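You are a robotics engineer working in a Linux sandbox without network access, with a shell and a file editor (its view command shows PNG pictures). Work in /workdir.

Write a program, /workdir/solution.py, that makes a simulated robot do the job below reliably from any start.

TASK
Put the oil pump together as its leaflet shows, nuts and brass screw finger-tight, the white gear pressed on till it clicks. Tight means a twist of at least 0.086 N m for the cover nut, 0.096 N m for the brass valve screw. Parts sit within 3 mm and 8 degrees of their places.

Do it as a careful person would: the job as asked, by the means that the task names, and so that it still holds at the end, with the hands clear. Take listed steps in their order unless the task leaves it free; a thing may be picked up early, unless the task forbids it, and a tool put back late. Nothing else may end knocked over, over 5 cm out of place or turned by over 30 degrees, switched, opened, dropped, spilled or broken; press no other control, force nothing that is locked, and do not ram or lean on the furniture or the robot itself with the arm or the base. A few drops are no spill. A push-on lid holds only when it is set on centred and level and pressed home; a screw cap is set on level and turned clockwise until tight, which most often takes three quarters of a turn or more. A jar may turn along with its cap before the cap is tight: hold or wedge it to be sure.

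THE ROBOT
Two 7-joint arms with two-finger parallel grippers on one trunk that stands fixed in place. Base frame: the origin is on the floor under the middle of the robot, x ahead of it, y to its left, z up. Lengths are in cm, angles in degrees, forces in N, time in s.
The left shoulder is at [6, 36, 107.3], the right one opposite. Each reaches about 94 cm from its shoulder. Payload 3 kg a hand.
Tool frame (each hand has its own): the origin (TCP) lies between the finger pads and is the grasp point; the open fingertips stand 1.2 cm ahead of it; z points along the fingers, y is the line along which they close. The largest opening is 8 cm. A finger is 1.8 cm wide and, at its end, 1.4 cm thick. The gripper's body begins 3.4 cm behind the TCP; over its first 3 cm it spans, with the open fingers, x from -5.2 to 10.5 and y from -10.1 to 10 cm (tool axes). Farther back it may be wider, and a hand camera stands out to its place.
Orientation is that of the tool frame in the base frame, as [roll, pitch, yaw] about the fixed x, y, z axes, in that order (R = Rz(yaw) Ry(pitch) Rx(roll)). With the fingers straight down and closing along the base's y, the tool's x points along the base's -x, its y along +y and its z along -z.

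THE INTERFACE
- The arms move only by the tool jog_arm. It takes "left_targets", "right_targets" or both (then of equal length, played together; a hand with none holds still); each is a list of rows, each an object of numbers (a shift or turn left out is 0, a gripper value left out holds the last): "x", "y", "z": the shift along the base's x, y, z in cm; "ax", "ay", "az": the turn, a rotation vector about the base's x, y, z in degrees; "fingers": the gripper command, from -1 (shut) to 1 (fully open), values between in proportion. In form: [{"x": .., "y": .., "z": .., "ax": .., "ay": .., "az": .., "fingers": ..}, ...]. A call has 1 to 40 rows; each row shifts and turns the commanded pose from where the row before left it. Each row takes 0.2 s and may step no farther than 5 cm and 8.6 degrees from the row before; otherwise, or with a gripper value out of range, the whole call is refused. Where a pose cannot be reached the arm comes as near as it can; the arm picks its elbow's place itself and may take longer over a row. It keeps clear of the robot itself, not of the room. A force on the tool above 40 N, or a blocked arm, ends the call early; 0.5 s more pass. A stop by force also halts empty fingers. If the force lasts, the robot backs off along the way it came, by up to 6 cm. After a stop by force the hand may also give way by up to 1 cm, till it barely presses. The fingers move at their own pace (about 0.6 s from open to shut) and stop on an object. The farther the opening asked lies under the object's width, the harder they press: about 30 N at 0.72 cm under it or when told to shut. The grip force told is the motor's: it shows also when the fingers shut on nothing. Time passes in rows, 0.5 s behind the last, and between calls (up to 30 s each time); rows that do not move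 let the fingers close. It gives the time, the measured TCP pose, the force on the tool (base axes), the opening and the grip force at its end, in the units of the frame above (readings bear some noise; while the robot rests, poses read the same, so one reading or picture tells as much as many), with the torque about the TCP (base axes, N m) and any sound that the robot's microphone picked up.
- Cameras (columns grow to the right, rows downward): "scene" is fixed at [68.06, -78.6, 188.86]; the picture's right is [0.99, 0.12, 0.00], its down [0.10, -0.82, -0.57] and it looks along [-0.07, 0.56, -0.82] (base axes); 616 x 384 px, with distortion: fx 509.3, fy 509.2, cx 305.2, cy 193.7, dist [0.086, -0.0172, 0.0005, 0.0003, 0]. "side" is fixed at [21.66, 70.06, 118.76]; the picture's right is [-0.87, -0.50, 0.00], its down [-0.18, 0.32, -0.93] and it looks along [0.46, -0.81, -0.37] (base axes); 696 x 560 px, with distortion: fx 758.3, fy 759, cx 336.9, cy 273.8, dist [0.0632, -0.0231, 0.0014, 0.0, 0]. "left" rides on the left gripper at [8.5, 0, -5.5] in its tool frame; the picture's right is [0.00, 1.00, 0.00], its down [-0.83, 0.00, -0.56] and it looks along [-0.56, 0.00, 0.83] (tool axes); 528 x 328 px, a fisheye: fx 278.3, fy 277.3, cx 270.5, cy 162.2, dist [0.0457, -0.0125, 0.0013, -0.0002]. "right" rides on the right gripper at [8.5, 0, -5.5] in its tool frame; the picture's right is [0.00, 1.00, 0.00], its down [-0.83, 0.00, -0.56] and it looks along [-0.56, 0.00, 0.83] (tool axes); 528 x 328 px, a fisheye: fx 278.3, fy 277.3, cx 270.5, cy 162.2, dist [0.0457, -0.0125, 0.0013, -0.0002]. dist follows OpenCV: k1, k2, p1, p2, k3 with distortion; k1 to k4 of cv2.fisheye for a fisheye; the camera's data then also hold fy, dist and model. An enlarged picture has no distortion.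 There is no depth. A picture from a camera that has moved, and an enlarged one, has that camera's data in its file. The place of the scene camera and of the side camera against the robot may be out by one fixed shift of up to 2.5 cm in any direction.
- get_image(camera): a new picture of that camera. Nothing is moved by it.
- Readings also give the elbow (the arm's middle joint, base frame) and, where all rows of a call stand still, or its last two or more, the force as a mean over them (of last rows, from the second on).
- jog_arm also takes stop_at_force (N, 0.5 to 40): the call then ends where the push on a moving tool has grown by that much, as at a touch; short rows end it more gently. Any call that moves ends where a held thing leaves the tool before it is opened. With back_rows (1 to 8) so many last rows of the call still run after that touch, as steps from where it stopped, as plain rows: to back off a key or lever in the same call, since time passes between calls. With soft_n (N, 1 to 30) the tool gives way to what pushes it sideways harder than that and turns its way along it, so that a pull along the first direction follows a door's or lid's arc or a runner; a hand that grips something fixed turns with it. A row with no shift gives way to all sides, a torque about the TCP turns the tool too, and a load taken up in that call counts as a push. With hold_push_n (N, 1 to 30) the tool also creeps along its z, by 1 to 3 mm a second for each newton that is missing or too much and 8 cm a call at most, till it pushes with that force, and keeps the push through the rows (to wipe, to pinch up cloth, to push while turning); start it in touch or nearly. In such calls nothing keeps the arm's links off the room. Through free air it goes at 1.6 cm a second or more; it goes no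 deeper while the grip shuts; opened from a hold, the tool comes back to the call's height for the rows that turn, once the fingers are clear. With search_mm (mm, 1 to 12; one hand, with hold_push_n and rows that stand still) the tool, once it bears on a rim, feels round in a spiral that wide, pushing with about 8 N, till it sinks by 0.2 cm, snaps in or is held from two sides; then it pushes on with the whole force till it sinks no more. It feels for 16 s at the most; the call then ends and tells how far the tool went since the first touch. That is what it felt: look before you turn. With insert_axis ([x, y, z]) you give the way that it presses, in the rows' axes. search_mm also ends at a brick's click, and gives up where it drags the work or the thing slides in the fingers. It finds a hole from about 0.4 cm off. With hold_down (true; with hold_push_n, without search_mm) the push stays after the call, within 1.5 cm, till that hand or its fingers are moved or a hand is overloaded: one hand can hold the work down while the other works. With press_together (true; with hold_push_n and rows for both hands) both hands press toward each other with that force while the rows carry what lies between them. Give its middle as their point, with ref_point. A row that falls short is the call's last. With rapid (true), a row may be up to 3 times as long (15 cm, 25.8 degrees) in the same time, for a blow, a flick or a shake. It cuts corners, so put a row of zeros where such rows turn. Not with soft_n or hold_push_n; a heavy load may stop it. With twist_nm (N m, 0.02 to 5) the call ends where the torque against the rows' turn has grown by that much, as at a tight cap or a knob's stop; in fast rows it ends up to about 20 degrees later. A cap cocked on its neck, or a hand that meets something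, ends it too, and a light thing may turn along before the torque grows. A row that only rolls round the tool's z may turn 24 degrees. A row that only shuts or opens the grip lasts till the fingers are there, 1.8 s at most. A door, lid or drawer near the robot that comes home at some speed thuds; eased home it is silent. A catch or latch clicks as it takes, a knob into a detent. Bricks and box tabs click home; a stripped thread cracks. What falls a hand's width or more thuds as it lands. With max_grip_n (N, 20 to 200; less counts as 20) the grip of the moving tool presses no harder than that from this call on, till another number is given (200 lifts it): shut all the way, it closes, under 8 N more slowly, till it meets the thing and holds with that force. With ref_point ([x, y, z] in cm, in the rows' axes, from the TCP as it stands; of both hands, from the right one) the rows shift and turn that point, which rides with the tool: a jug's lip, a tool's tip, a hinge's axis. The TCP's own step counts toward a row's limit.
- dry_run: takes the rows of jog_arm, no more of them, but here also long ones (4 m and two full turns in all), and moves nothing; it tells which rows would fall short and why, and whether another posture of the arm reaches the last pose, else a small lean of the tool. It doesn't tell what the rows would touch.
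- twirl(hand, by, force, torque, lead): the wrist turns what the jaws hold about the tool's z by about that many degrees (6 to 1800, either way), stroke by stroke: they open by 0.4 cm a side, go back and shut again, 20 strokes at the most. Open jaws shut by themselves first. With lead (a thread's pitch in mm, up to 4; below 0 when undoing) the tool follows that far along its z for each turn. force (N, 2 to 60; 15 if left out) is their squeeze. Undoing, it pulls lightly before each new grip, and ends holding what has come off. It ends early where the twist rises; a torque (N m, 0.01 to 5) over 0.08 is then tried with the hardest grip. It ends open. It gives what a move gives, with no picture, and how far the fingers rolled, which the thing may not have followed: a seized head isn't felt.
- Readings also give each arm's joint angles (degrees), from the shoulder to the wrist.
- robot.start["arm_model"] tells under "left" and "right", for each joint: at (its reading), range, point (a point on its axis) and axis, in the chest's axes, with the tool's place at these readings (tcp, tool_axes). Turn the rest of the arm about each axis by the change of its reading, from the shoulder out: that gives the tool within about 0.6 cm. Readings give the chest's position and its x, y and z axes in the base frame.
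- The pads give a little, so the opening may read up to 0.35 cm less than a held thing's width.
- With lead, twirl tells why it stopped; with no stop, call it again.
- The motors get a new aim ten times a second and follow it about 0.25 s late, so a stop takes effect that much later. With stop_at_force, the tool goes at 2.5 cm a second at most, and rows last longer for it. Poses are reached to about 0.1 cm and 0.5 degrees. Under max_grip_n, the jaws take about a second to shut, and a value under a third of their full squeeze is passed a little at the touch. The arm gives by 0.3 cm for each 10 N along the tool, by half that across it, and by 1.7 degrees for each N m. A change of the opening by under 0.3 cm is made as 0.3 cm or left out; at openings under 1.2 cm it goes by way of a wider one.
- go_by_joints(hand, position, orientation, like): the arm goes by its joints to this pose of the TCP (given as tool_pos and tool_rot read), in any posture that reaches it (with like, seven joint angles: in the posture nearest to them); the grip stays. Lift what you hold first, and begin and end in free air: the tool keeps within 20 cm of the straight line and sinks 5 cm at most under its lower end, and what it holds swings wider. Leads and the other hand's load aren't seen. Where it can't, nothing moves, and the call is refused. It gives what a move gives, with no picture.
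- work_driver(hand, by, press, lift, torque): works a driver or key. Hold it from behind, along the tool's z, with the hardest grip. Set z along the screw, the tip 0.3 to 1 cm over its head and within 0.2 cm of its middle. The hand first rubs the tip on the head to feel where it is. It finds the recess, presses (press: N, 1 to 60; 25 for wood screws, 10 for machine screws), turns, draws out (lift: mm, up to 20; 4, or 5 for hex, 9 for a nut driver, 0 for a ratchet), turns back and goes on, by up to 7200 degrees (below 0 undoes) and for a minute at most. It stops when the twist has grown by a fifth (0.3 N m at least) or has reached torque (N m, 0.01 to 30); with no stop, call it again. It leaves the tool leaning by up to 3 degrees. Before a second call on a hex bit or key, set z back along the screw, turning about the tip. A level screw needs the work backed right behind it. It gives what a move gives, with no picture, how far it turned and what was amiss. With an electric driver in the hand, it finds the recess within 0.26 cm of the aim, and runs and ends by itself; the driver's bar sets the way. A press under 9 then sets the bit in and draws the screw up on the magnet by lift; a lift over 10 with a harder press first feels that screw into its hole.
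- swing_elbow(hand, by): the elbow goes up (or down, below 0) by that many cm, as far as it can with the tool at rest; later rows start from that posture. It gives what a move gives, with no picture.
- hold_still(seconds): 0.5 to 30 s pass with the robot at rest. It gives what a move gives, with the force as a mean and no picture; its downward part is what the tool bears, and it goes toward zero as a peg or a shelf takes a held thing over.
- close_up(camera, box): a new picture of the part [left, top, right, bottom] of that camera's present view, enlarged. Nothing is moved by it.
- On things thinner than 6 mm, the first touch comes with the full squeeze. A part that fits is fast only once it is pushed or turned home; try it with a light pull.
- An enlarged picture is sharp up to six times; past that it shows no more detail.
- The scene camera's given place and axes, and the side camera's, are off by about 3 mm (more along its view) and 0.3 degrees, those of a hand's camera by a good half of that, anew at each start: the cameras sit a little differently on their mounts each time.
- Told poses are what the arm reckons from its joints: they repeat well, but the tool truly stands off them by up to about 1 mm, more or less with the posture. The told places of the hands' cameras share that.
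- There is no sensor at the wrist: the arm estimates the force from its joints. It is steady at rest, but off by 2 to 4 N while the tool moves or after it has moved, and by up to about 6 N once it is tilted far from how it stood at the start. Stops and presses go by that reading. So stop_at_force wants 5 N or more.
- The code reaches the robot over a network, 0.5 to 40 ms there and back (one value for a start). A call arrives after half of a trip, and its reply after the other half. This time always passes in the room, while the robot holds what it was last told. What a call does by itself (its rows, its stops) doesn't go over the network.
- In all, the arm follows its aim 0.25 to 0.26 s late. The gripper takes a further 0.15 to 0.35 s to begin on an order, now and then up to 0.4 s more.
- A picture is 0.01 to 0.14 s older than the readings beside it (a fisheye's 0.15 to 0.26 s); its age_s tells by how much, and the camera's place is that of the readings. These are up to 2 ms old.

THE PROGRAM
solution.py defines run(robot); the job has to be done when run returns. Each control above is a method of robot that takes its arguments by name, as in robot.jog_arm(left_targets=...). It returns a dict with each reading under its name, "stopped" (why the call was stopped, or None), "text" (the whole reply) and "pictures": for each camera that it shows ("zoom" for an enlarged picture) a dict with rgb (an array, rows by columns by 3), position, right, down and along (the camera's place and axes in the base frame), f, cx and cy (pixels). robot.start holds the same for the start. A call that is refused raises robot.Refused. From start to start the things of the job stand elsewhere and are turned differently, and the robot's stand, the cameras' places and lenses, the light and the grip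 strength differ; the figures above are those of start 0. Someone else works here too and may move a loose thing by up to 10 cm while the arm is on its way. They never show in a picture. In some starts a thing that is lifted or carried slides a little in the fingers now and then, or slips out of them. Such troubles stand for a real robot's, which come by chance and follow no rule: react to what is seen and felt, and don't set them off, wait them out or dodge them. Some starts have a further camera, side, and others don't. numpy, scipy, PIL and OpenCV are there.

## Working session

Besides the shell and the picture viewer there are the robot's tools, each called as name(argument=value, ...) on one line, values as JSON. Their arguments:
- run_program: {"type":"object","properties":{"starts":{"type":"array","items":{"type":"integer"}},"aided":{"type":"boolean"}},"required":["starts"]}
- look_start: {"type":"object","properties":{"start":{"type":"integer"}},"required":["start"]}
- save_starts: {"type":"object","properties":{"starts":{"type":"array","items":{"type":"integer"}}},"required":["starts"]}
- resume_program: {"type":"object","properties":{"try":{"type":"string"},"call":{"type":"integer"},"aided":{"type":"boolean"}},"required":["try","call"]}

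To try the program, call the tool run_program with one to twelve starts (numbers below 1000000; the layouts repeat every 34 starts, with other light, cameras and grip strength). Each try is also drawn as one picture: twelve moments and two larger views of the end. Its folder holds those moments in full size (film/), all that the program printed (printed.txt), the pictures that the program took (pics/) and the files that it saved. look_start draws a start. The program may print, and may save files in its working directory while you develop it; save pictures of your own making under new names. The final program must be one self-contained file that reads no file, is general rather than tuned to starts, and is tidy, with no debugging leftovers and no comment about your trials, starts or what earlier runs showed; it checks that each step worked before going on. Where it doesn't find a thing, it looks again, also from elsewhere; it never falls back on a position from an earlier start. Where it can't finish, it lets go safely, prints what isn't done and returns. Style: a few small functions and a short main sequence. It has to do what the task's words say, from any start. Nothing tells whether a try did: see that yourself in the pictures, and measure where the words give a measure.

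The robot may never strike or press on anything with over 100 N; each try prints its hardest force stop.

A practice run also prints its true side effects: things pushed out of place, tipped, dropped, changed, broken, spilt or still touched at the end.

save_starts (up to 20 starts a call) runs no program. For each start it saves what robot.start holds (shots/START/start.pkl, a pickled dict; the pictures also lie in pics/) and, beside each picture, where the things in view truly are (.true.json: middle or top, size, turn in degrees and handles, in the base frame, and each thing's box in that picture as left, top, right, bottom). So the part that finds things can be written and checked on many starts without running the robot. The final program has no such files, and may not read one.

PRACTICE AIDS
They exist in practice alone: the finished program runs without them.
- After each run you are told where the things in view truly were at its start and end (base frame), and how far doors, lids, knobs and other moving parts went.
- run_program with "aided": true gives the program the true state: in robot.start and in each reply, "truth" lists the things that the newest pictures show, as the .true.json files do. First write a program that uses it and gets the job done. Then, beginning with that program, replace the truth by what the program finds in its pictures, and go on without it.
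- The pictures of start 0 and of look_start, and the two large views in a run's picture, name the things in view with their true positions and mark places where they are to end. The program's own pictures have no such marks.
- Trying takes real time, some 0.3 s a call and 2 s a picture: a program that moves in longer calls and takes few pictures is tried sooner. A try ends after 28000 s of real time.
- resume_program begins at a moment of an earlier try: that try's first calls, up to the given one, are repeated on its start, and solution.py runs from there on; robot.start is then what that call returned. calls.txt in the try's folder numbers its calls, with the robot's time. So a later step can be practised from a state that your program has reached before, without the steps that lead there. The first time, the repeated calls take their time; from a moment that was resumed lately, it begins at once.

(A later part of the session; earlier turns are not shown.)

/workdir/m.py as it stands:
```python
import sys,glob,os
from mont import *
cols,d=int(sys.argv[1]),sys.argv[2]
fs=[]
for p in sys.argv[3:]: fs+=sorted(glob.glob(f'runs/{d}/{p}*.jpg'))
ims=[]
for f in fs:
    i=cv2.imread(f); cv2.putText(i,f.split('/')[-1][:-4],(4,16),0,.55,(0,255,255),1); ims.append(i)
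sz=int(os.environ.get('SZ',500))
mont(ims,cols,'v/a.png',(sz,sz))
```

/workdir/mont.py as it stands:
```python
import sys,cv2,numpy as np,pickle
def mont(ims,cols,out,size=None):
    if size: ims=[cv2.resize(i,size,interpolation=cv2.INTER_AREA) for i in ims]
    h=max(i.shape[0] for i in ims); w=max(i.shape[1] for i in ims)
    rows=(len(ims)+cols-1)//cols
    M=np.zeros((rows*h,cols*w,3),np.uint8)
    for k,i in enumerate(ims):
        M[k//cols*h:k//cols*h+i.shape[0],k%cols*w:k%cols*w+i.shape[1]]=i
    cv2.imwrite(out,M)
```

run_program(starts=[4,5])

```text
start 4: the program ran to its end; ended at 1109 s after 579 calls; force stops 0; side effects: none; picture: runs/023_start4/film.png
truly, at the start (base frame, cm): outer rotor middle [66.4, 5.3, 75.9], turned -62.0 degrees; inner rotor middle [59.2, 12.2, 75.9], turned -126.0 degrees; pump shaft middle [72.0, 16.5, 78.3], turned -90.0 degrees; pump cover middle [69.7, -31.2, 76.0], turned -145.0 degrees; relief plunger middle [67.2, 19.6, 76.1], turned -19.0 degrees; blue relief spring middle [78.2, 15.3, 74.9], turned -25.0 degrees; cover nut middle [67.9, -23.2, 75.7], turned -91.0 degrees; cover nut middle [61.8, -37.8, 75.7], turned 151.0 degrees; white drive gear middle [60.2, -9.4, 75.9], turned 24.0 degrees; brass valve screw middle [72.9, 22.4, 74.9], turned -126.0 degrees; oil pump body middle [70.7, -10.0, 78.2], turned -90.0 degrees; oil pump leaflet middle [88.1, -10.0, 87.3], turned -90.0 degrees
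truly, at the end (base frame, cm): outer rotor middle [70.7, -9.0, 78.5], turned -20.0 degrees; inner rotor middle [70.7, -9.2, 78.5], turned 177.0 degrees; pump shaft middle [70.7, -9.2, 79.5], turned -94.0 degrees; pump cover middle [70.7, -9.2, 80.0], turned -93.0 degrees; relief plunger middle [70.5, -14.2, 77.5], turned -80.0 degrees; blue relief spring middle [70.5, -14.2, 79.3], turned -63.0 degrees; cover nut middle [74.3, -9.4, 80.6], turned -125.0 degrees; cover nut middle [67.1, -9.0, 80.6], turned 163.0 degrees; white drive gear middle [70.7, -9.2, 81.9], turned 20.0 degrees; brass valve screw middle [70.5, -14.2, 81.4], turned -113.0 degrees; bucket tappet middle [43.7, -67.5, 75.1], turned -90.0 degrees; bucket tappet middle [49.5, -67.5, 75.1], turned -90.0 degrees; red exhaust camshaft middle [56.8, -71.5, 77.4], turned -90.0 degrees; blue inlet camshaft middle [65.2, -71.5, 77.4], turned -90.0 degrees
The oil pump is assembled.

start 5: the program ran to its end; ended at 910 s after 484 calls; force stops 0; side effects: none; picture: runs/023_start5/film.png
truly, at the start (base frame, cm): outer rotor middle [65.4, 4.9, 75.9], turned -56.0 degrees; inner rotor middle [74.5, 3.8, 75.9], turned -107.0 degrees; pump shaft middle [72.0, 11.5, 78.3], turned -90.0 degrees; pump cover middle [66.2, -31.0, 76.0], turned 76.0 degrees; relief plunger middle [56.7, -5.8, 74.9], turned 133.0 degrees; blue relief spring middle [68.8, 11.5, 76.1], turned 46.0 degrees; cover nut middle [84.0, -43.6, 74.5], turned 115.0 degrees; cover nut middle [58.1, -42.0, 75.7], turned 5.0 degrees; white drive gear middle [66.7, -43.1, 75.9], turned 168.0 degrees; brass valve screw middle [62.2, -9.8, 76.1], turned 79.0 degrees; oil pump body middle [70.7, -15.0, 78.2],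 turned -90.0 degrees; bucket tappet middle [49.5, -72.5, 75.1], turned -90.0 degrees; bucket tappet middle [43.7, -72.5, 75.1], turned -90.0 degrees; red exhaust camshaft middle [56.8, -76.5, 77.4], turned -90.0 degrees
truly, at the end (base frame, cm): outer rotor middle [70.9, -14.1, 78.5], turned -91.0 degrees; inner rotor middle [70.9, -14.4, 78.5], turned -93.0 degrees; pump shaft middle [70.9, -14.3, 79.5], turned -93.0 degrees; pump cover middle [70.9, -14.4, 80.0], turned 87.0 degrees; relief plunger middle [56.7, -5.8, 74.9], turned 133.0 degrees; blue relief spring middle [68.8, 11.5, 76.1], turned 46.0 degrees; cover nut middle [74.5, -14.6, 80.8], turned 66.0 degrees; cover nut middle [67.3, -14.2, 80.6], turned -17.0 degrees; white drive gear middle [70.9, -14.3, 81.9], turned 162.0 degrees; brass valve screw middle [62.2, -9.8, 76.1], turned 79.0 degrees; bucket tappet middle [43.7, -72.5, 75.1], turned -90.0 degrees; bucket tappet middle [49.5, -72.5, 75.1], turned -90.0 degrees; red exhaust camshaft middle [56.8, -76.5, 77.4], turned -90.0 degrees
Not done: relief plunger, relief spring, valve screw
```

```bash
cd /workdir; for s in 4 5; do echo START $s; grep -v "watch\|found\|inspect\|grasped\|mount" runs/023_start$s/log.txt | cut -c1-170; done
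```

```text
START 4
#12 t8 r6  ==== step 0 outer rotor tries 0
#12 t8 r6   survey
#14 t13 r8    overview [67.19 -9.97 75.19] h0.2 t0.1 [70.32 -9.15 75.2 ] h-0.1 t0.2 [ 78.02 -10.09  73.99] h0.4 t0.1
#64 t41 r82    plan 2.5 right direct w4.2 [66.33  5.36 76.97] y-10 l0 > [70.62 -8.89 79.6 ] y34 l0 margin 7
#84 t108 r107    lower 0.70 short 0.01 foot [-0.01  0.24  3.52] h54.2 t0.3 [-1.5, -2.4, -1.8]
#86 t110 r109    measure outer rotor [0.   0.26 3.57] h54.0 t0.0 > [0.   0.26 2.57] h54.6 t0.0 0.65 body [-0.005  0.011 -0.005] 0.0
#86 t110 r109  ==== step 1 inner rotor tries 0
#86 t110 r109    plan 2.5 right direct w2.3 [59.17 12.18 76.98] y9 l0 > [70.68 -9.19 79.59] y-45 l0 margin 7
#103 t136 r126    lower 0.70 short -0.01 foot [ 0.03 -0.03  3.55] h-0.4 t0.1 [-0.6, -0.2, -0.7]
#105 t138 r128    measure inner rotor [0.   0.   3.57] h0.0 t0.0 > [0.   0.   2.52] h-0.2 t0.0 0.67 body [-0.003 -0.01   0.   ] 0.1
#105 t138 r128  ==== step 2 shaft tries 0
#105 t138 r128    plan 3.7 left direct w1.0 [71.84 16.48 81.52] y-16 l5 > [70.57 -9.22 82.67] y0 l5 margin 7
#109 t153 r134    plan 3.5 left direct w1.0 [71.82 16.46 81.51] y0 l5 > [70.57 -9.22 82.67] y0 l5 margin 7
#127 t183 r154    lower 3.37 short 0.31 foot [ 0.09 -0.01  1.16] h90.2 t0.5 [-0.8, 1.0, 5.4]
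#129 t186 r157    measure shaft [0.  0.  1.2] h90.0 t0.0 > [0.   0.   1.21] h90.1 t0.0 0.54 body [ 0.003 -0.008 -0.007] -0.2
#129 t186 r157  ==== step 3 cover tries 0
#129 t186 r158    plan 2.1 right direct w2.4 [ 69.65 -31.19  77.29] y-45 l0 > [70.67 -9.27 81.34] y10 l0 margin 7
#146 t224 r185        ! jog_arm [70.79, -9.21, 81.32] [-1.9, -0.1, 1.1] ['stopped in row 23 (right hand): ']
#147 t225 r187        ! jog_arm [70.8, -9.19, 81.32] [-2.0, -0.3, 1.3] ['stopped in row 5 (right hand): ']
#147 t225 r187    lower 2.63 short 0.31 foot [ 0.07 -0.    3.99] h-179.8 t0.3 [-2.0, -0.3, 1.3]
#149 t227 r189    measure cover [0.   0.   4.02] h180.0 t0.0 > [0.   0.   4.01] h179.5 t0.0 0.69 body [-0.032  0.037 -0.014] 0.1
#149 t227 r189  ==== step 4 cover nut tries 0
#149 t227 r190    plan 4.7 right direct w1.3 [ 61.7  -37.74  76.68] y-29 l0 > [67.07 -9.18 81.59] y10 l0 margin 7
#166 t254 r209        ! jog_arm [67.07, -9.2, 82.32] [-2.2, 0.7, 2.3] ['stopped in row 9 (right hand): ']
#167 t256 r211        ! jog_arm [67.07, -9.2, 82.32] [-2.3, 0.5, 2.6] ['stopped in row 4 (right hand): ']
#167 t256 r211    lower 1.05 short 0.38 foot [-3.62 -0.02  5.68] h39.9 t0.3 [-2.3, 0.5, 2.6]
#169 t260 r215    strokes right [-0.   0.   1.5] y0 l0 (np.int64(30), np.int64(-30))
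#172 t262 r217    measure cover nut [-3.6   0.    5.59] h10.0 t0.0 > [-3.6   0.    5.66] h10.0 t0.0 0.66 body [ 0.003 -0.021  0.011] 0.2
#174 t264 r219    measure cover nut [-3.6   0.    5.66] h10.0 t0.0 > [-3.6   0.    5.65] h9.0 t0.0 0.66 body [-0.007  0.016  0.026] 0.3
#188 t297 r252    measure cover nut [-3.6   0.    5.54] h59.7 t0.0 > [-3.6   0.    5.54] h61.1 t0.0 0.65 body [-0.06   0.045 -0.017] -0.2
#204 t334 r286    measure cover nut [-3.6   0.    5.41] h60.2 t0.0 > [-3.6   0.    5.41] h62.7 t0.0 0.64 body [-0.021  0.073 -0.014] -0.3
#219 t370 r320    measure cover nut [-3.6   0.    5.29] h60.3 t0.0 > [-3.6   0.    5.25] h62.7 t0.0 0.64 body [-0.143 -0.027 -0.015] -0.4
#234 t406 r354    measure cover nut [-3.6   0.    5.12] h60.4 t0.0 > [-3.6   0.    5.17] h62.9 t0.0 0.65 body [ 0.053 -0.011  0.021] -1.3
#248 t441 r386    measure cover nut [-3.6   0.    5.05] h61.3 t0.0 > [-3.6   0.    5.04] h62.9 t0.0 0.67 body [-0.002  0.052 -0.001] -1.1
#270 t480 r429    measure cover nut [-3.6   0.    4.91] h61.1 t0.0 > [-3.6   0.    4.91] h60.3 t0.0 0.65 body [ 0.044 -0.025 -0.002] -1.2
#274 t486 r435    TIGHT [-3.6  0.   4.9] h1.2 t0.0 1.25 1.34 [-0.03, 0.04, 0.16]
#276 t489 r437    measure cover nut [-3.6  0.   4.9] h1.2 t0.0 > [-3.6  0.   4.9] h15.0 t0.0 0.72 body [-0.033 -0.042  0.007] -1.0
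#276 t489 r437  ==== step 5 cover nut tries 0
#276 t489 r438    plan 5.2 right direct w1.3 [ 67.78 -23.13  76.68] y29 l0 > [74.11 -9.2  81.59] y19 l0 margin 7
#293 t513 r452        ! jog_arm [74.14, -9.19, 82.32] [-0.3, 0.1, -1.0] ['stopped in row 7 (right hand): ']
#294 t514 r453        ! jog_arm [74.14, -9.19, 82.32] [-1.2, 0.2, -0.2] ['stopped in row 5 (right hand): ']
#294 t514 r453    lower 1.05 short 0.31 foot [ 3.64 -0.    5.58] h49.7 t0.2 [-1.2, 0.2, -0.2]
#296 t518 r456    strokes right [-0.   0.   1.5] y0 l0 (np.int64(30), np.int64(-30))
#299 t520 r458    measure cover nut [3.6  0.   5.59] h20.0 t0.0 > [3.6  0.   5.65] h21.1 t0.0 0.64 body [-0.076  0.028 -0.004] -0.9
#301 t522 r459    measure cover nut [3.6  0.   5.65] h21.1 t0.0 > [3.6  0.   5.65] h18.4 t0.0 0.67 body [ 0.064 -0.019  0.002] -1.1
#315 t556 r483    measure cover nut [3.6  0.   5.54] h61.1 t0.0 > [3.6 0.  5.5] h61.6 t0.0 0.62 body [ 0.016 -0.07  -0.005] -1.4
#329 t590 r510    measure cover nut [3.6  0.   5.38] h61.4 t0.0 > [3.6  0.   5.39] h61.7 t0.0 0.61 body [0.039 0.047 0.003] -1.5
#343 t625 r537    measure cover nut [3.6  0.   5.27] h61.5 t0.0 > [3.6  0.   5.28] h62.4 t0.0 0.61 body [0.043 0.018 0.006] -1.2
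#357 t659 r564    measure cover nut [3.6  0.   5.15] h61.2 t0.0 > [3.6  0.   5.12] h60.4 t0.0 0.64 body [-0.031 -0.061 -0.011] -1.9
#371 t693 r596    measure cover nut [3.6  0.   4.99] h61.9 t0.0 > [3.6  0.   5.07] h60.7 t0.0 0.63 body [ 0.142 -0.011  0.009] -1.9
#389 t730 r633    measure cover nut [3.6  0.   4.94] h61.9 t0.0 > [3.6  0.   4.87] h62.1 t0.0 0.63 body [ 0.041 -0.114 -0.004] -2.6
#393 t735 r638    TIGHT [3.6 0.  4.9] h2.6 t0.0 1.25 1.41 [-0.14, -0.36, 0.09]
#395 t738 r640    measure cover nut [3.6 0.  4.9] h2.6 t0.0 > [3.6  0.   4.86] h-32.7 t0.0 0.68 body [-0.039  0.101 -0.005] -2.3
#395 t738 r640  ==== step 6 drive gear tries 0
#395 t738 r641    plan 1.2 right direct w5.0 [60.13 -9.32 76.64] y-1 l0 > [70.71 -9.21 82.68] y-2 l0 margin 7
#414 t768 r659    lower 1.67 short 0.20 foot [0.02 0.04 6.21] h10.3 t0.3 [-3.0, -1.1, 5.4]
#423 t774 r669       ! jog_arm [70.83, -9.15, 82.28] [-4.9, -2.6, 21.7] ['heard: snap']
#424 t775 r670   pressed [0.09 0.07 5.78] h10.3 t0.8
#426 t777 r672    measure drive gear [0.   0.   6.33] h10.0 t0.0 > [0.   0.   6.06] h8.1 t0.0 0.75 body [ 0.006 -0.001  0.014] -2.7
#426 t777 r672  ==== step 7 relief plunger tries 0
#426 t777 r675    plan 6.0 left direct w1.2 [66.99 19.57 77.46] y-1 l10 > [ 70.38 -14.    78.83] y-63 l10 margin 7
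#447 t819 r694    lower 1.05 short -0.02 foot [ 0.04 -5.03  5.02] h-60.1 t0.4 [1.2, -0.2, 1.5]
#449 t822 r695    measure relief plunger [ 0.   -5.    5.05] h-60.0 t0.0 > [ 0.   -5.    5.08] h-60.6 t0.0 0.12 body [-0.001 -0.013  0.   ] -2.4
#449 t822 r695  ==== step 8 relief spring tries 0
#449 t822 r696    plan 8.1 left direct w1.2 [78.33 15.2  76.29] y-7 l10 > [ 70.58 -14.33  80.68] y-42 l10 margin 7
#459 t838 r702     TROUBLE in grasp the left hand falls short of its goal
#459 t838 r702  SAYS relief spring: the left hand falls short of its goal
#459 t838 r702  RECOVER None 1.79
#464 t848 r707   overview [ 67.34 -10.14  75.2 ] h-0.2 t0.2 [70.53 -9.37 75.21] h-3.2 t0.1 [ 78.29 -10.31  74.03] h0.0 t0.2
#464 t848 r707  ==== step 8 relief spring tries 1
#464 t848 r708    plan 11.0 left direct w1.2 [78.27 15.22 76.65] y-17 l15 > [ 70.27 -14.4   81.13] y-53 l15 margin 7
#482 t880 r725    lower 1.05 short 0.01 foot [ 0.04 -5.01  5.05] h-29.9 t0.1 [1.4, 0.5, 2.5]
#484 t882 r727    measure relief spring [ 0.   -5.    5.05] h-30.0 t0.0 > [ 0.   -5.    3.26] h-30.1 t0.0 0.46 body [-0.018  0.007  0.002] -2.6
#484 t882 r727  ==== step 9 valve screw tries 0
#484 t882 r728    plan 9.4 left direct w1.9 [72.73 22.76 76.3 ] y-65 l25 > [ 70.18 -13.87  82.6 ] y-53 l25 margin 7
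#501 t910 r749        ! jog_arm [70.16, -13.87, 83.35] [0.0, 1.2, 1.6] ['stopped in row 4 (left hand): ']
#502 t912 r751        ! jog_arm [70.16, -13.87, 83.35] [1.5, 0.3, 1.9] ['stopped in row 5 (left hand): ']
#502 t912 r751    lower 0.67 short 0.40 foot [-0.03 -4.98  5.84] h40.2 t0.0 [1.5, 0.3, 1.9]
#504 t916 r755    strokes right [-0.    0.    2.13] y0 l0 (np.int64(110), np.int64(50))
#508 t931 r760    measure valve screw [ 0.   -5.    5.72] h10.0 t0.0 > [ 0.  -5.   5.8] h9.6 t0.0 0.73 body [-0.05   0.102  0.018] -2.3
#510 t933 r762    measure valve screw [ 0.  -5.   5.8] h9.6 t0.0 > [ 0.  -5.   5.8] h10.2 t0.0 0.71 body [ 0.018 -0.016  0.074] -2.3
#524 t969 r799    measure valve screw [ 0.   -5.    5.68] h22.3 t0.0 > [ 0.   -5.    5.64] h23.0 t0.0 0.65 body [-0.054 -0.001 -0.021] -2.3
#539 t1005 r832    measure valve screw [ 0.   -5.    5.52] h22.3 t0.0 > [ 0.   -5.    5.57] h22.0 t0.0 0.64 body [0.056 0.118 0.019] -2.9
#553 t1040 r864    measure valve screw [ 0.   -5.    5.44] h22.9 t0.0 > [ 0.  -5.   5.4] h22.2 t0.0 0.66 body [ 0.029 -0.194 -0.024] -2.8
#567 t1076 r898    measure valve screw [ 0.   -5.    5.27] h22.8 t0.0 > [ 0.  -5.   5.3] h-20.2 t0.0 0.66 body [0.016 0.132 0.005] -3.1
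#576 t1100 r918    TIGHT [ 0.   -5.    5.24] h-176.9 t0.0 1.82 2.08 [-0.2, -0.05, 0.01]
#578 t1102 r920    measure valve screw [ 0.   -5.    5.24] h-176.9 t0.0 > [ 0.   -5.    5.29] h-140.0 t0.0 0.70 body [-0.046 -0.043  0.002] -2.5
#579 t1109 r921  END
START 5
#12 t8 r6  ==== step 0 outer rotor tries 0
#12 t8 r6   survey
#14 t13 r8    overview [ 67.66 -14.95  75.2 ] h0.2 t0.1 [ 70.66 -14.18  75.2 ] h-0.2 t0.2 [ 78.67 -16.45  74.02] h0.9 t0.1
#70 t82 r218    second relief plunger [ 59.14 -11.39  75.32] h120.6 t14.9 > [ 59.08 -11.39  75.33] h119.7 t16.1 0.07
#73 t94 r222    second relief plunger [75.37 10.63 75.22] h179.8 t0.7 > [75.34 10.63 75.26] h178.5 t0.6 0.02
#75 t95 r224    second relief plunger [75.36 10.62 75.22] h180.0 t0.7 > [75.32 10.63 75.29] h179.2 t0.4 0.02
#75 t95 r224    plan 2.1 right direct w4.2 [65.36  4.94 76.99] y6 l0 > [ 70.66 -13.99  79.59] y-28 l0 margin 7
#95 t134 r246    lower 0.70 short 0.03 foot [-0.01  0.25  3.59] h-17.8 t0.0 [-1.7, 0.1, -2.8]
#97 t137 r248    measure outer rotor [0.   0.26 3.57] h-18.0 t0.0 > [0.   0.26 2.6 ] h-16.3 t0.0 0.71 body [ 0.     0.025 -0.004] 0.2
#97 t137 r248  ==== step 1 inner rotor tries 0
#97 t137 r248    plan 5.3 right direct w2.3 [74.28  3.71 77.08] y28 l10 > [ 70.58 -14.39  79.68] y45 l10 margin 7
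#117 t165 r266    lower 0.70 short 0.02 foot [ 0.01 -0.07  3.58] h90.2 t0.1 [-1.6, 0.9, -2.6]
#119 t167 r268    measure inner rotor [0.   0.   3.57] h90.0 t0.0 > [0.   0.   2.64] h90.0 t0.0 0.74 body [ 0.002 -0.009  0.001] 0.1
#119 t167 r268  ==== step 2 shaft tries 0
#119 t167 r268    plan 1.1 right direct w1.0 [56.85 -5.7  80.24] y-6 l0 > [ 70.72 -14.24  82.62] y0 l0 margin 7
#122 t172 r275  SAYS shaft: the shaft is not where it was
#122 t172 r275  RECOVER None 1.69
#126 t183 r280   overview [ 67.56 -14.94  75.2 ] h0.2 t0.1 [ 70.6  -14.18  75.2 ] h-0.2 t0.2 [ 78.55 -16.41  74.01] h0.9 t0.1
#126 t183 r280  ==== step 2 shaft tries 1
#126 t183 r280   survey
#128 t186 r282    overview [ 67.57 -14.94  75.19] h0.2 t0.1 [ 70.59 -14.18  75.2 ] h-0.3 t0.2 [ 78.56 -16.42  74.01] h1.0 t0.1
#185 t257 r396    second relief plunger [ 59.02 -11.43  75.4 ] h61.0 t24.2 > [ 59.09 -11.42  75.59] h58.5 t28.9 0.10
#187 t259 r397    second relief plunger [ 59.06 -11.28  74.01] h-0.0 t0.0 > [ 59.14 -11.27  73.72] h-1.0 t6.6 0.39
#189 t263 r399    second relief plunger [ 77.72 -34.68  74.44] h0.2 t56.3 > [ 77.72 -34.73  74.41] h-0.2 t60.2 0.18
#189 t263 r400    plan 6.0 right direct w1.0 [71.78 11.39 81.56] y18 l10 > [ 70.49 -14.3   82.74] y20 l10 margin 7
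#206 t296 r416        ! jog_arm [70.47, -14.34, 82.77] [-2.1, 0.2, -1.1] ['stopped in row 29 (right hand): ']
#207 t297 r417    lower 3.37 short 0.22 foot [ 0.02 -0.02  1.14] h90.2 t0.2 [-2.7, -0.1, 2.6]
#209 t300 r420    measure shaft [0.  0.  1.2] h90.0 t0.0 > [0.   0.   1.18] h90.1 t0.0 0.54 body [ 0.014 -0.006 -0.002] 0.2
#209 t300 r420  ==== step 3 cover tries 0
#209 t300 r420    plan 1.3 right direct w2.4 [ 66.29 -31.    77.27] y-14 l0 > [ 70.72 -14.24  81.35] y0 l0 margin 7
#228 t330 r438        ! jog_arm [70.67, -14.27, 81.34] [-1.4, 0.5, -1.0] ['stopped in row 23 (right hand): ']
#229 t332 r440        ! jog_arm [70.71, -14.25, 81.34] [-1.4, 0.9, -1.1] ['stopped in row 5 (right hand): ']
#229 t332 r440    lower 2.63 short 0.32 foot [0.05 0.01 4.01] h179.9 t0.4 [-1.4, 0.9, -1.1]
#231 t334 r442    measure cover [0.   0.   4.02] h180.0 t0.0 > [0.   0.   4.02] h179.8 t0.0 0.72 body [-0.049  0.033 -0.014] 0.2
#231 t334 r442  ==== step 4 cover nut tries 0
#231 t334 r442    plan 4.2 right direct w1.3 [ 58.11 -41.98  76.67] y5 l0 > [ 67.08 -14.26  81.57] y10 l0 margin 7
#248 t361 r458        ! jog_arm [67.11, -14.22, 82.34] [-2.4, 0.8, -0.5] ['stopped in row 9 (right hand): ']
#249 t363 r459        ! jog_arm [67.11, -14.22, 82.34] [-2.2, 1.2, -0.5] ['stopped in row 4 (right hand): ']
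#249 t363 r459    lower 1.05 short 0.42 foot [-3.6   0.01  5.67] h39.9 t0.1 [-2.2, 1.2, -0.5]
#251 t367 r462    strokes right [-0.3   0.    1.63] y0 l15 (np.int64(60), np.int64(-60))
#254 t370 r464    measure cover nut [-3.6   0.    5.59] h10.0 t0.0 > [-3.6   0.    5.63] h7.9 t0.0 0.69 body [-0.05   0.025 -0.005] -0.1
#256 t373 r466    measure cover nut [-3.6   0.    5.63] h7.9 t0.0 > [-3.6   0.    5.65] h10.1 t0.0 0.64 body [ 0.002 -0.002  0.009] -0.0
#265 t406 r487    measure cover nut [-3.6   0.    5.53] h30.0 t0.0 > [-3.6   0.    5.51] h27.6 t0.0 0.60 body [-0.104  0.228 -0.011] 0.9
#273 t437 r513    measure cover nut [-3.6   0.    5.38] h29.1 t0.0 > [-3.6   0.    5.41] h29.6 t0.0 0.63 body [ 0.044 -0.048  0.009] 0.5
#281 t469 r544    measure cover nut [-3.6   0.    5.28] h29.5 t0.0 > [-3.6   0.    5.28] h29.8 t0.0 0.63 body [ 0.029 -0.047  0.008] 1.0
#289 t501 r572    measure cover nut [-3.6   0.    5.15] h29.0 t0.0 > [-3.6  0.   5.1] h31.8 t0.0 0.61 body [-0.039 -0.179 -0.005] 0.3
#298 t534 r607    measure cover nut [-3.6   0.    4.97] h29.7 t0.0 > [-3.6  0.   5. ] h28.4 t0.0 0.61 body [-0.034  0.182 -0.008] 0.7
#316 t574 r652    measure cover nut [-3.6  0.   4.9] h29.3 t0.0 > [-3.6   0.    4.89] h32.8 t0.0 0.59 body [-0.116 -0.028  0.005] 1.0
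#321 t581 r660    TIGHT [-3.6  0.   4.9] h-7.2 t0.0 1.21 1.39 [-0.07, -0.22, 0.13]
#323 t583 r662    measure cover nut [-3.6  0.   4.9] h-7.2 t0.0 > [-3.6   0.    4.89] h15.2 t0.0 0.68 body [ 0.003 -0.116 -0.025] -0.2
#323 t583 r662  ==== step 5 cover nut tries 0
#323 t583 r662    plan 8.2 right direct w1.3 [ 83.89 -43.6   75.5 ] y54 l0 > [ 74.07 -14.25  81.58] y20 l0 margin 7
#341 t614 r682        ! jog_arm [74.08, -14.24, 82.3] [-4.2, 1.4, -1.6] ['stopped in row 8 (right hand): ']
#342 t615 r683        ! jog_arm [74.08, -14.24, 82.3] [-3.9, 1.7, -1.6] ['stopped in row 5 (right hand): ']
#342 t615 r683    lower 1.05 short 0.30 foot [3.6  0.05 5.67] h-10.1 t0.3 [-3.9, 1.7, -1.6]
#344 t619 r686    strokes right [-0.   0.   1.5] y0 l0 (np.int64(30), np.int64(-30))
#347 t621 r688    measure cover nut [3.6  0.   5.59] h-40.0 t0.0 > [3.6  0.   5.63] h-39.4 t0.0 0.67 body [0.026 0.032 0.002] -0.2
#349 t623 r690    measure cover nut [3.6  0.   5.63] h-39.4 t0.0 > [3.6  0.   5.62] h-42.1 t0.0 0.68 body [-0.011 -0.003 -0.008] -0.1
#367 t664 r718    measure cover nut [3.6  0.   5.51] h0.1 t0.0 > [3.6  0.   5.53] h-0.5 t0.0 0.65 body [0.015 0.066 0.001] -0.0
#383 t702 r752    measure cover nut [3.6 0.  5.4] h0.0 t0.0 > [3.6  0.   5.39] h-1.3 t0.0 0.61 body [ 0.094 -0.143  0.003] -0.3
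#397 t736 r784    measure cover nut [3.6  0.   5.26] h0.3 t0.0 > [3.6  0.   5.25] h-1.0 t0.0 0.64 body [ 0.081 -0.134 -0.002] -1.1
#412 t775 r823    measure cover nut [3.6  0.   5.13] h1.1 t0.0 > [3.6  0.   5.17] h-0.1 t0.0 0.66 body [0.171 0.099 0.008] -1.8
#428 t812 r861    measure cover nut [3.6  0.   5.04] h1.8 t0.0 > [3.6  0.   4.91] h-19.0 t0.0 0.44 body [ 0.12  -0.154 -0.003] -3.7
#431 t817 r867    TIGHT [3.6  0.   4.91] h-39.0 t0.0 1.24 1.39 [-0.15, -0.23, 0.13]
#433 t820 r871    measure cover nut [3.6  0.   4.91] h-39.0 t0.0 > [3.6  0.   5.02] h-22.0 t0.0 0.70 body [-0.115  0.077  0.   ] -2.9
#433 t820 r871  ==== step 6 drive gear tries 0
#433 t820 r873    plan 1.1 right direct w5.0 [ 66.65 -43.08  76.58] y3 l0 > [ 70.86 -14.43  82.64] y-3 l0 margin 7
#450 t852 r894    lower 1.67 short 0.16 foot [ 0.05 -0.    6.16] h0.3 t0.4 [-2.6, 0.9, 2.5]
#457 t857 r903       ! jog_arm [71.01, -14.45, 82.59] [-7.6, -1.5, 17.7] ['heard: snap']
#458 t858 r905   pressed [ 0.12 -0.02  6.02] h0.3 t0.7
#460 t860 r907    measure drive gear [0.   0.   6.33] h0.0 t0.0 > [0.   0.   6.05] h0.4 t0.0 0.75 body [ 0.023  0.005 -0.007] -3.5
#460 t860 r908  ==== step 7 relief plunger tries 0
#460 t860 r908    plan 16.7 right direct w1.2 [ 58.92 -11.56  76.7 ] y49 l37 > [ 70.6  -19.4   79.55] y37 l30 margin 7
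#463 t865 r912     TROUBLE in fetch there is no way to take the relief plunger
#463 t865 r912  SAYS relief plunger: there is no way to take the relief plunger
#463 t865 r912  RECOVER None 1.94
#467 t874 r916   overview [ 67.65 -14.92  75.2 ] h0.3 t0.1 [ 70.76 -14.25  75.21] h-3.3 t0.1 [ 78.68 -16.4   74.01] h1.0 t0.1
#467 t874 r916  ==== step 7 relief plunger tries 1
#467 t874 r918     TROUBLE in fetch there is no way to take the relief plunger
#467 t874 r918  SAYS relief plunger: there is no way to take the relief plunger
#467 t874 r918  RECOVER None 2.65
#471 t882 r921   overview [ 67.54 -14.9   75.19] h0.2 t0.1 [ 70.7  -14.26  75.2 ] h-3.4 t0.1 [ 78.56 -16.38  74.  ] h1.0 t0.1
#471 t882 r921  ==== step 7 relief plunger tries 2
#471 t882 r922     TROUBLE in fetch there is no way to take the relief plunger
#471 t882 r922  SAYS relief plunger: there is no way to take the relief plunger
#471 t882 r922  RECOVER None 3.35
#475 t889 r926   overview [ 67.73 -15.19  75.2 ] h0.7 t0.1 [ 70.85 -14.37  75.21] h-3.0 t0.1 [ 78.83 -16.57  74.02] h1.5 t0.1
#475 t889 r926  ==== step 7 relief plunger tries 3
#475 t889 r927     TROUBLE in fetch there is no way to take the relief plunger
#475 t889 r928  SAYS relief plunger: there is no way to take the relief plunger
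#475 t889 r928  RECOVER None 4.03
#479 t896 r930   overview [ 67.59 -14.98  75.19] h0.3 t0.1 [ 70.7  -14.26  75.21] h-3.1 t0.1 [ 78.58 -16.49  74.01] h1.1 t0.1
#479 t896 r930  ==== step 7 relief plunger tries 4
#479 t896 r932     TROUBLE in fetch there is no way to take the relief plunger
#479 t896 r932  SAYS relief plunger: there is no way to take the relief plunger
#479 t896 r932  RECOVER None 4.73
#483 t903 r935   overview [ 67.56 -14.96  75.19] h0.2 t0.1 [ 70.75 -14.33  75.2 ] h-3.1 t0.1 [ 78.6  -16.49  74.01] h1.0 t0.1
#483 t903 r935  ==== step 7 relief plunger tries 5
#483 t903 r936     TROUBLE in fetch there is no way to take the relief plunger
#483 t903 r936  SAYS relief plunger: there is no way to take the relief plunger
#484 t910 r937  END
```

```bash
cd /workdir; grep "found\|inspect" runs/023_start5/log.txt | cut -c1-150; ls runs/023_start5/*.jpg | grep -v watch | xargs -n1 basename | tr '\n' ' '
```

```text
#75 t95 r224   found outer rotor [65.36  4.94 75.19] h16.4 t0.1 0.77
#75 t95 r224   found inner rotor [74.46  3.81 75.18] h73.2 t0.1 0.77
#75 t95 r224   found shaft [56.84 -5.73 73.99] h83.6 t0.3 0.59
#75 t95 r224   found cover [ 66.25 -31.01  75.13] h166.4 t0.1 0.69
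#75 t95 r224   found cover nut [ 58.11 -41.97  75.19] h34.4 t0.1 0.69
#75 t95 r224   found cover nut [ 83.93 -43.63  74.03] h25.7 t0.1 0.58
#75 t95 r224   found drive gear [ 66.65 -43.06  75.23] h3.2 t0.1 0.80
#75 t95 r224   found relief plunger None False
#75 t95 r224   found relief spring [68.81 11.48 75.19] h0.2 t0.0 0.68
#75 t95 r224   found valve screw None False
#79 t111 r230    inspect outer rotor [65.41  4.91 75.18] h16.3 t0.1 [ 0.054 -0.031 -0.014] True 0.75
#100 t141 r251    inspect inner rotor [74.5   3.73 75.16] h73.1 t0.1 [ 0.044 -0.078 -0.024] True 0.78
#122 t172 r275     TROUBLE in inspect the shaft is not where it was
#189 t263 r399   found shaft [71.93 11.47 75.21] h88.2 t0.4 0.67
#189 t263 r399   found cover [ 66.29 -30.99  75.1 ] h166.3 t0.4 0.74
#189 t263 r399   found cover nut [ 58.11 -41.98  75.17] h35.0 t0.2 0.74
#189 t263 r399   found cover nut [ 83.89 -43.61  74.  ] h24.5 t0.1 0.63
#189 t263 r399   found drive gear [ 66.65 -43.08  75.18] h3.2 t0.0 0.79
#189 t263 r399   found relief plunger [ 59.14 -11.27  73.72] h-1.0 t6.6 0.39
#189 t263 r399   found relief spring [68.81 11.46 75.19] h0.3 t0.1 0.73
#189 t263 r399   found valve screw [62.1  -9.85 75.21] h50.0 t0.2 0.69
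#193 t273 r404    inspect shaft [71.99 11.46 75.2 ] h90.2 t0.1 [ 0.06  -0.017 -0.012] True 0.60
#212 t304 r423    inspect cover [ 66.27 -31.02  75.14] h166.2 t0.1 [-0.02  -0.027  0.041] True 0.76
#235 t342 r445    inspect cover nut [ 58.11 -41.95  75.16] h34.8 t0.0 [ 0.007  0.034 -0.01 ] True 0.70
#326 t590 r666    inspect cover nut [ 83.96 -43.7   74.02] h25.0 t0.1 [ 0.065 -0.092  0.017] True 0.70
#436 t828 r876    inspect drive gear [ 66.66 -43.07  75.22] h3.2 t0.1 [0.009 0.005 0.036] True 0.80
#463 t865 r910    inspect relief plunger [ 59.2  -11.55  73.49] h-1.3 t3.5 [ 0.066 -0.275 -0.223] True 0.45
0014_1_wide.jpg 0070_2_second.jpg 0073_3_second.jpg 0075_10_found.jpg 0075_11_found.jpg 0075_12_found.jpg 0075_4_second.jpg 0075_5_found.jpg 0075_6_found.jpg 0075_7_found.jpg 0075_8_found.jpg 0075_9_found.jpg 0079_13_inspect.jpg 0084_14_grasp.jpg 0097_18_measure.jpg 0100_19_inspect.jpg 0106_20_grasp.jpg 0119_24_measure.jpg 0122_25_trouble.jpg 0126_26_wide.jpg 0128_27_wide.jpg 0185_28_second.jpg 0187_29_second.jpg 0189_30_second.jpg 0189_31_found.jpg 0189_32_found.jpg 0189_33_found.jpg 0189_34_found.jpg 0189_35_found.jpg 0189_36_found.jpg 0189_37_found.jpg 0189_38_found.jpg 0193_39_inspect.jpg 0198_40_grasp.jpg 0209_44_measure.jpg 0212_45_inspect.jpg 0218_46_grasp.jpg 0231_50_measure.jpg 0235_51_inspect.jpg 0240_52_grasp.jpg 0254_56_measure.jpg 0256_57_measure.jpg 0265_58_measure.jpg 0273_59_measure.jpg 0281_60_measure.jpg 0289_61_measure.jpg 0298_62_measure.jpg 0316_63_measure.jpg 0323_64_measure.jpg 0326_65_inspect.jpg 0331_66_grasp.jpg 0347_70_measure.jpg 0349_71_measure.jpg 0367_72_measure.jpg 0383_73_measure.jpg 0397_74_measure.jpg 0412_75_measure.jpg 0428_76_measure.jpg 0433_77_measure.jpg 0436_78_inspect.jpg 0441_79_grasp.jpg 0460_83_measure.jpg 0463_84_inspect.jpg 0463_85_trouble.jpg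 0467_86_wide.jpg 0467_87_trouble.jpg 0471_88_wide.jpg 0471_89_trouble.jpg 0475_90_wide.jpg 0475_91_trouble.jpg 0479_92_wide.jpg 0479_93_trouble.jpg 0483_94_wide.jpg 0483_95_trouble.jpg 
```

```bash
cd /workdir && SZ=480 python3 m.py 4 023_start5 0014 0075_7 0122 0189_36 0463_84 0412 0428 0433
```

```text
(no output)
```

View /workdir/v/a.png

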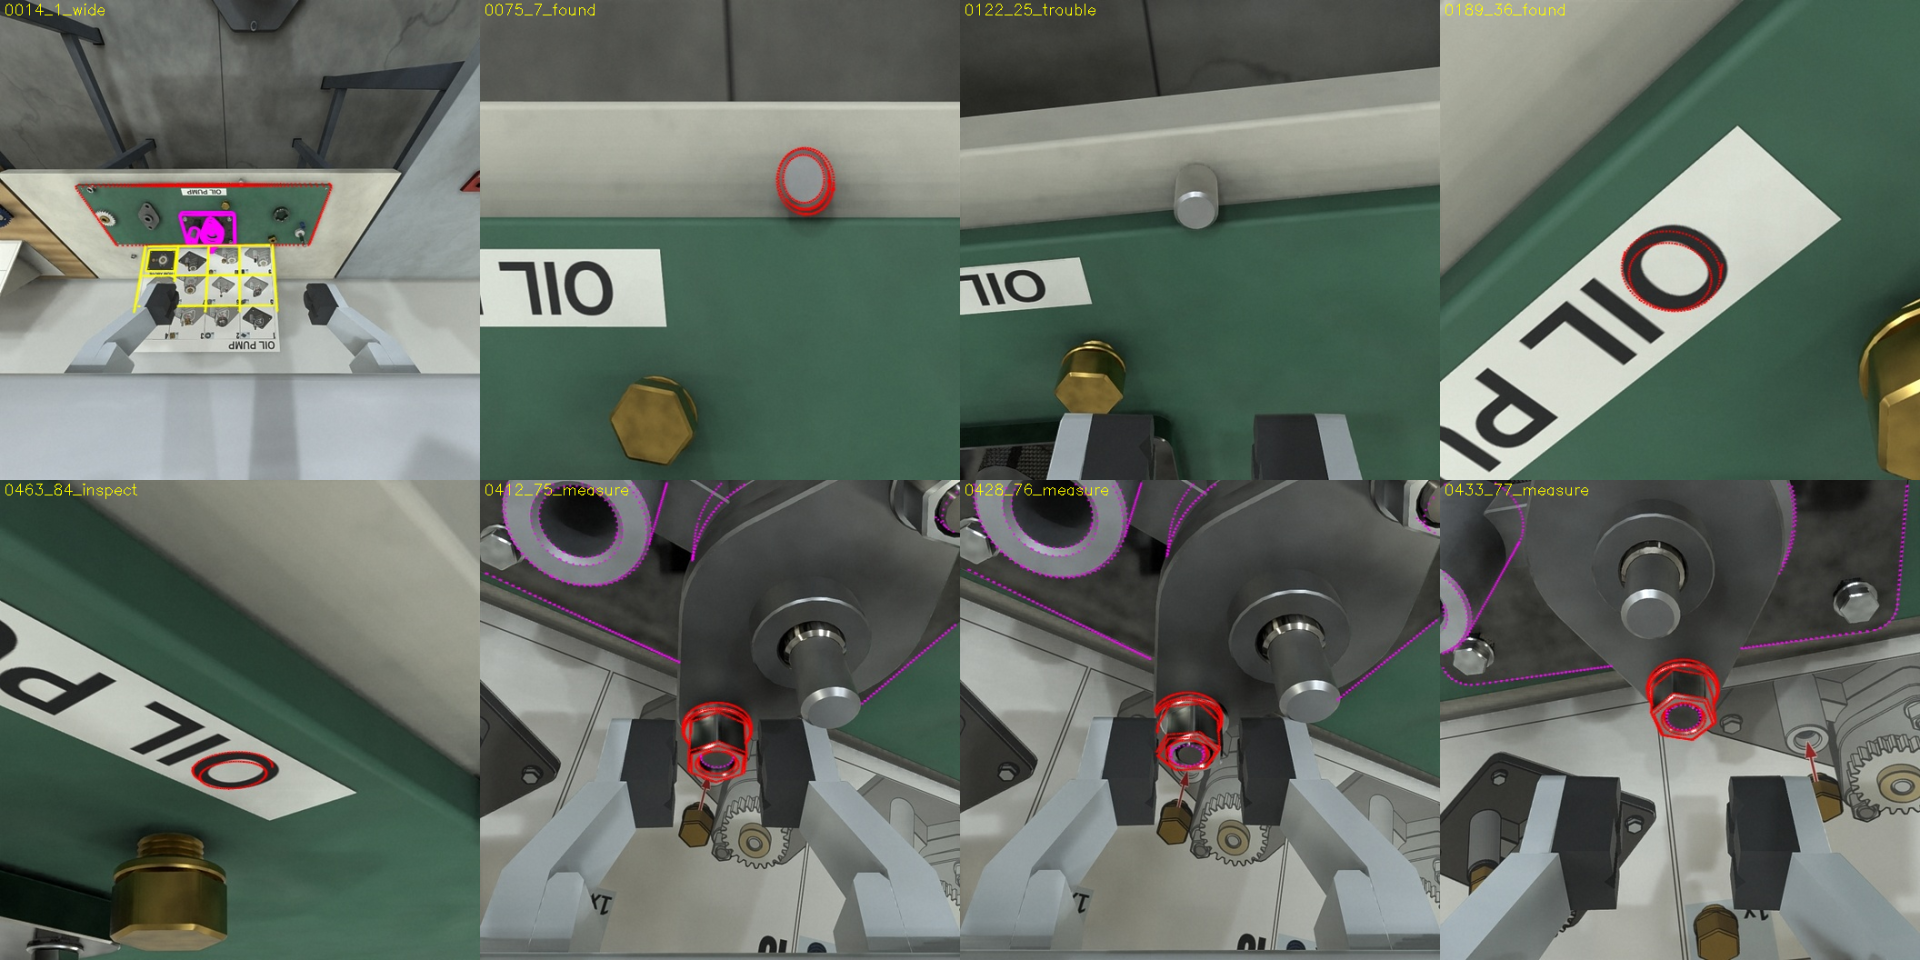

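```bash
cd /workdir && f(){ awk -v a=$2 -v b=$3 '{n=substr($1,2)+0} n>=a&&n<=b' runs/$1/moves.txt | sed -E 's/\{[^}]*\}//; s/\[[-0-9., ]*\] \[\]$//' | cut -c1-150; echo; }; f 023_start4 258 275; f 023_start4 383 394; f 023_start4 560 577; f 023_start5 426 432; SZ=640 python3 m.py 3 023_start4 0510 0567 0578
```

```text
#258 t462.5 jog_arm r 4  [66.91, -9.03, 81.71] [179.9, 0.2, -170.6] F [-1.5, 0.8, 0.5] T [-0.19, -0.19, 0.0] w 1.25 
#259 t463.7 jog_arm r 3  [66.91, -9.02, 81.71] [179.9, 0.2, 169.4] F [0.4, -0.9, -0.5] T [0.04, 0.13, -0.06] w 1.25 
#260 t464.8 jog_arm r 3  [66.91, -9.02, 81.7] [-180.0, 0.2, 149.5] F [-1.2, 0.3, -0.2] T [-0.04, -0.09, -0.02] w 1.25 
#261 t467.4 jog_arm r 9  [66.92, -9.05, 81.71] [-180.0, 0.3, -150.3] F [-2.1, 0.5, -0.6] T [-0.09, -0.12, 0.04] w 1.95 
#262 t468.9 jog_arm r 4  [66.91, -9.04, 81.7] [179.8, 0.1, -170.2] F [-2.7, 0.9, -1.0] T [-0.19, -0.24, 0.1] w 1.25 
#263 t470.0 jog_arm r 3  [66.91, -9.03, 81.69] [179.8, 0.1, 169.6] F [-1.4, -0.1, -0.3] T [-0.05, -0.22, 0.02] w 1.25 
#264 t471.2 jog_arm r 3  [66.91, -9.02, 81.68] [179.9, 0.1, 149.6] F [-0.5, 0.2, 0.2] T [-0.13, 0.06, 0.04] w 1.25 
#265 t473.9 jog_arm r 9  [66.91, -8.98, 81.69] [179.9, -0.1, -150.1] F [-1.0, -0.7, -1.2] T [-0.07, -0.06, -0.01] w 1.95 
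#266 t475.7 jog_arm r 4  [66.93, -9.03, 81.68] [179.9, -0.1, -170.5] F [-2.0, 0.3, 0.5] T [-0.09, -0.06, 0.02] w 1.25 
#267 t476.8 jog_arm r 3  [66.94, -9.06, 81.67] [179.9, -0.1, 169.6] F [-1.0, 2.3, -0.1] T [-0.29, 0.0, 0.08] w 1.25 
#268 t477.9 jog_arm r 3  [66.94, -9.07, 81.67] [179.9, -0.1, 149.6] F [-2.5, -0.5, -0.7] T [-0.02, -0.22, 0.05] w 1.25 
#269 t480.5 jog_arm r 9  [66.96, -9.03, 81.75] [179.9, 0.1, -150.4] F [-1.5, -0.4, -0.2] T [0.0, -0.17, -0.06] w 1.95 
#271 t482.3 jog_arm r 4  [66.95, -9.06, 81.54] [179.9, 0.1, -150.6] F [-0.3, -1.8, 1.0] T [0.08, 0.01, -0.02] w 1.95 
#272 t484.1 jog_arm r 4  [66.92, -9.03, 81.53] [179.9, 0.1, -170.9] F [-0.8, 0.0, 1.2] T [-0.05, -0.21, 0.02] w 1.25 
#273 t485.2 jog_arm r 3  [66.92, -9.04, 81.53] [179.9, 0.1, 169.4] F [-1.2, -0.9, 1.3] T [0.06, -0.2, 0.12] w 1.25 
#274 t486.3 jog_arm r 3  [66.94, -9.05, 81.53] [180.0, 0.1, 150.4] F [0.5, -1.4, 1.2] T [-0.03, 0.04, 0.16] w 1.34 
#275 t488.7 jog_arm r 7  [66.91, -9.06, 84.56] [180.0, 0.1, 149.9] F [-0.1, 0.3, 0.1] T [-0.08, 0.02, 0.12] w 2.05 

#383 t720.5 jog_arm r 3  [74.3, -9.32, 81.71] [179.9, 0.2, 149.9] F [-1.5, 1.0, 0.4] T [-0.22, -0.06, 0.09] w 1.25 
#384 t723.0 jog_arm r 9  [74.26, -9.3, 81.71] [-180.0, -0.2, -150.0] F [-0.2, 2.3, -0.6] T [-0.25, 0.0, 0.15] w 1.95 
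#385 t724.5 jog_arm r 4  [74.31, -9.3, 81.76] [180.0, -0.2, -170.3] F [-1.8, 0.5, -2.1] T [-0.21, -0.2, 0.19] w 1.25 
#386 t725.7 jog_arm r 3  [74.31, -9.31, 81.75] [-179.9, 0.2, 169.7] F [-1.6, 1.0, -1.6] T [-0.29, -0.22, 0.05] w 1.25 
#387 t726.8 jog_arm r 3  [74.3, -9.32, 81.74] [-179.9, 0.2, 150.1] F [-1.9, 1.7, -1.3] T [-0.35, -0.14, 0.09] w 1.25 
#388 t729.6 jog_arm r 9  [74.29, -9.3, 81.68] [179.8, 0.1, -150.1] F [-0.8, 0.3, 0.2] T [-0.07, -0.13, 0.04] w 1.95 
#390 t731.4 jog_arm r 4  [74.34, -9.47, 81.65] [179.9, 0.0, -150.5] F [-1.4, 1.1, -0.1] T [-0.15, -0.21, 0.18] w 1.95 
#391 t733.1 jog_arm r 4  [74.3, -9.35, 81.66] [179.9, -0.1, -170.1] F [-1.8, 3.4, -0.7] T [-0.26, 0.01, 0.03] w 1.25 
#392 t734.3 jog_arm r 3  [74.33, -9.35, 81.65] [-179.9, 0.0, 169.9] F [-0.4, 4.4, 0.0] T [-0.14, -0.21, 0.24] w 1.28 
#393 t735.4 jog_arm r 3  [74.35, -9.37, 81.66] [179.9, 0.0, 150.0] F [-2.5, 4.7, -0.7] T [-0.14, -0.36, 0.09] w 1.41 
#394 t737.7 jog_arm r 7  [74.34, -9.46, 84.65] [-179.9, 0.1, 150.0] F [-2.4, 0.5, -1.2] T [-0.08, -0.21, 0.13] w 2.11 

#560 t1059.1 jog_arm r 9  [70.49, -14.35, 82.73] [179.8, 0.0, -69.9] F [0.3, 0.5, -1.0] T [-0.08, 0.03, 0.09] w 2.53 
#561 t1061.8 jog_arm r 9  [70.38, -14.32, 82.72] [179.8, -0.1, -130.2] F [-5.6, 1.4, -0.3] T [-0.25, -0.4, 0.08] w 1.82 
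#562 t1064.8 jog_arm r 9  [70.47, -14.27, 82.76] [-180.0, 0.0, -69.8] F [-0.9, 0.5, -0.6] T [-0.2, -0.07, 0.1] w 2.53 
#563 t1067.6 jog_arm r 9  [70.41, -14.3, 82.71] [179.5, -0.1, -130.0] F [-5.4, 2.7, 1.9] T [-0.29, -0.3, 0.09] w 1.82 
#564 t1070.1 jog_arm r 9  [70.48, -14.3, 82.72] [179.9, -0.1, -69.9] F [-2.9, 1.3, -0.6] T [-0.25, -0.31, 0.16] w 2.53 
#565 t1073.5 jog_arm r 9  [70.43, -14.26, 82.71] [179.6, -0.1, -129.6] F [-4.2, 0.6, -0.3] T [-0.16, -0.24, 0.31] w 2.02 
#566 t1076.3 jog_arm r 9  [70.45, -14.27, 82.75] [-179.9, 0.3, -69.9] F [-2.3, 0.2, -1.0] T [-0.18, -0.25, 0.12] w 2.53 
#568 t1079.3 jog_arm r 9  [70.53, -14.29, 82.56] [179.7, -0.3, -113.4] F [-2.5, 0.7, 0.1] T [-0.13, -0.23, 0.14] w 2.53 
#569 t1080.6 jog_arm r 4  [70.5, -14.16, 82.58] [-179.8, -0.2, -113.4] F [-1.8, 0.6, -1.1] T [-0.14, -0.22, 0.13] w 2.53 
#570 t1083.1 jog_arm r 4  [70.51, -14.18, 82.59] [-180.0, 0.0, -129.6] F [-3.3, -0.1, -1.1] T [-0.15, -0.48, 0.27] w 2.02 
#571 t1085.8 jog_arm r 9  [70.48, -14.15, 82.61] [-179.8, -0.1, -69.8] F [-1.8, 2.0, 1.2] T [-0.22, -0.24, 0.12] w 2.53 
#572 t1089.0 jog_arm r 9  [70.52, -14.17, 82.61] [-180.0, 0.0, -129.5] F [-0.5, 0.4, -0.7] T [-0.16, -0.12, 0.26] w 2.02 
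#573 t1091.8 jog_arm r 9  [70.52, -14.16, 82.62] [-179.8, -0.1, -69.9] F [-1.3, 0.7, 1.1] T [-0.27, -0.09, 0.14] w 2.53 
#574 t1095.2 jog_arm r 9  [70.51, -14.18, 82.62] [-180.0, 0.1, -129.5] F [-1.7, 1.9, 1.5] T [-0.46, -0.13, 0.18] w 2.02 
#575 t1097.8 jog_arm r 9  [70.51, -14.08, 82.55] [-179.8, -0.1, -69.7] F [-0.6, 1.0, 1.3] T [-0.2, -0.09, 0.1] w 2.53 
#576 t1100.2 jog_arm r 4  [70.51, -14.22, 82.53] [-180.0, 0.4, -89.7] F [-0.3, 2.1, -0.1] T [-0.2, -0.05, 0.01] w 2.08 
#577 t1102.4 jog_arm r 7  [70.57, -14.16, 85.57] [-180.0, 0.4, -90.2] F [-2.4, 0.1, -0.4] T [0.03, -0.47, 0.06] w 2.78 

#426 t809.1 jog_arm r 9  [74.48, -14.53, 81.79] [-180.0, -0.1, 150.2] F [-1.9, -1.1, -1.5] T [-0.1, -0.24, -0.09] w 1.24 
#427 t811.8 jog_arm r 9  [74.47, -14.52, 81.82] [179.9, -0.1, -149.6] F [-1.5, 0.2, -1.7] T [0.01, -0.13, -0.02] w 1.94 
#429 t814.0 jog_arm r 6  [74.61, -14.65, 81.63] [-179.9, -0.1, -173.0] F [-3.0, 1.8, 0.3] T [-0.14, -0.26, 0.01] w 1.94 
#430 t815.4 jog_arm r 4  [74.59, -14.7, 81.63] [-180.0, -0.1, -173.0] F [-2.4, 4.7, 0.6] T [-0.18, -0.11, 0.03] w 1.98 
#431 t817.1 jog_arm r 4  [74.61, -14.63, 81.63] [-180.0, 0.1, 167.4] F [-0.6, 6.3, 0.3] T [-0.15, -0.23, 0.13] w 1.39 
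#432 t820.1 jog_arm r 7  [74.56, -14.85, 84.5] [-180.0, 0.1, 167.3] F [-2.0, 0.1, -1.8] T [-0.04, -0.15, 0.04] w 2.09 
```

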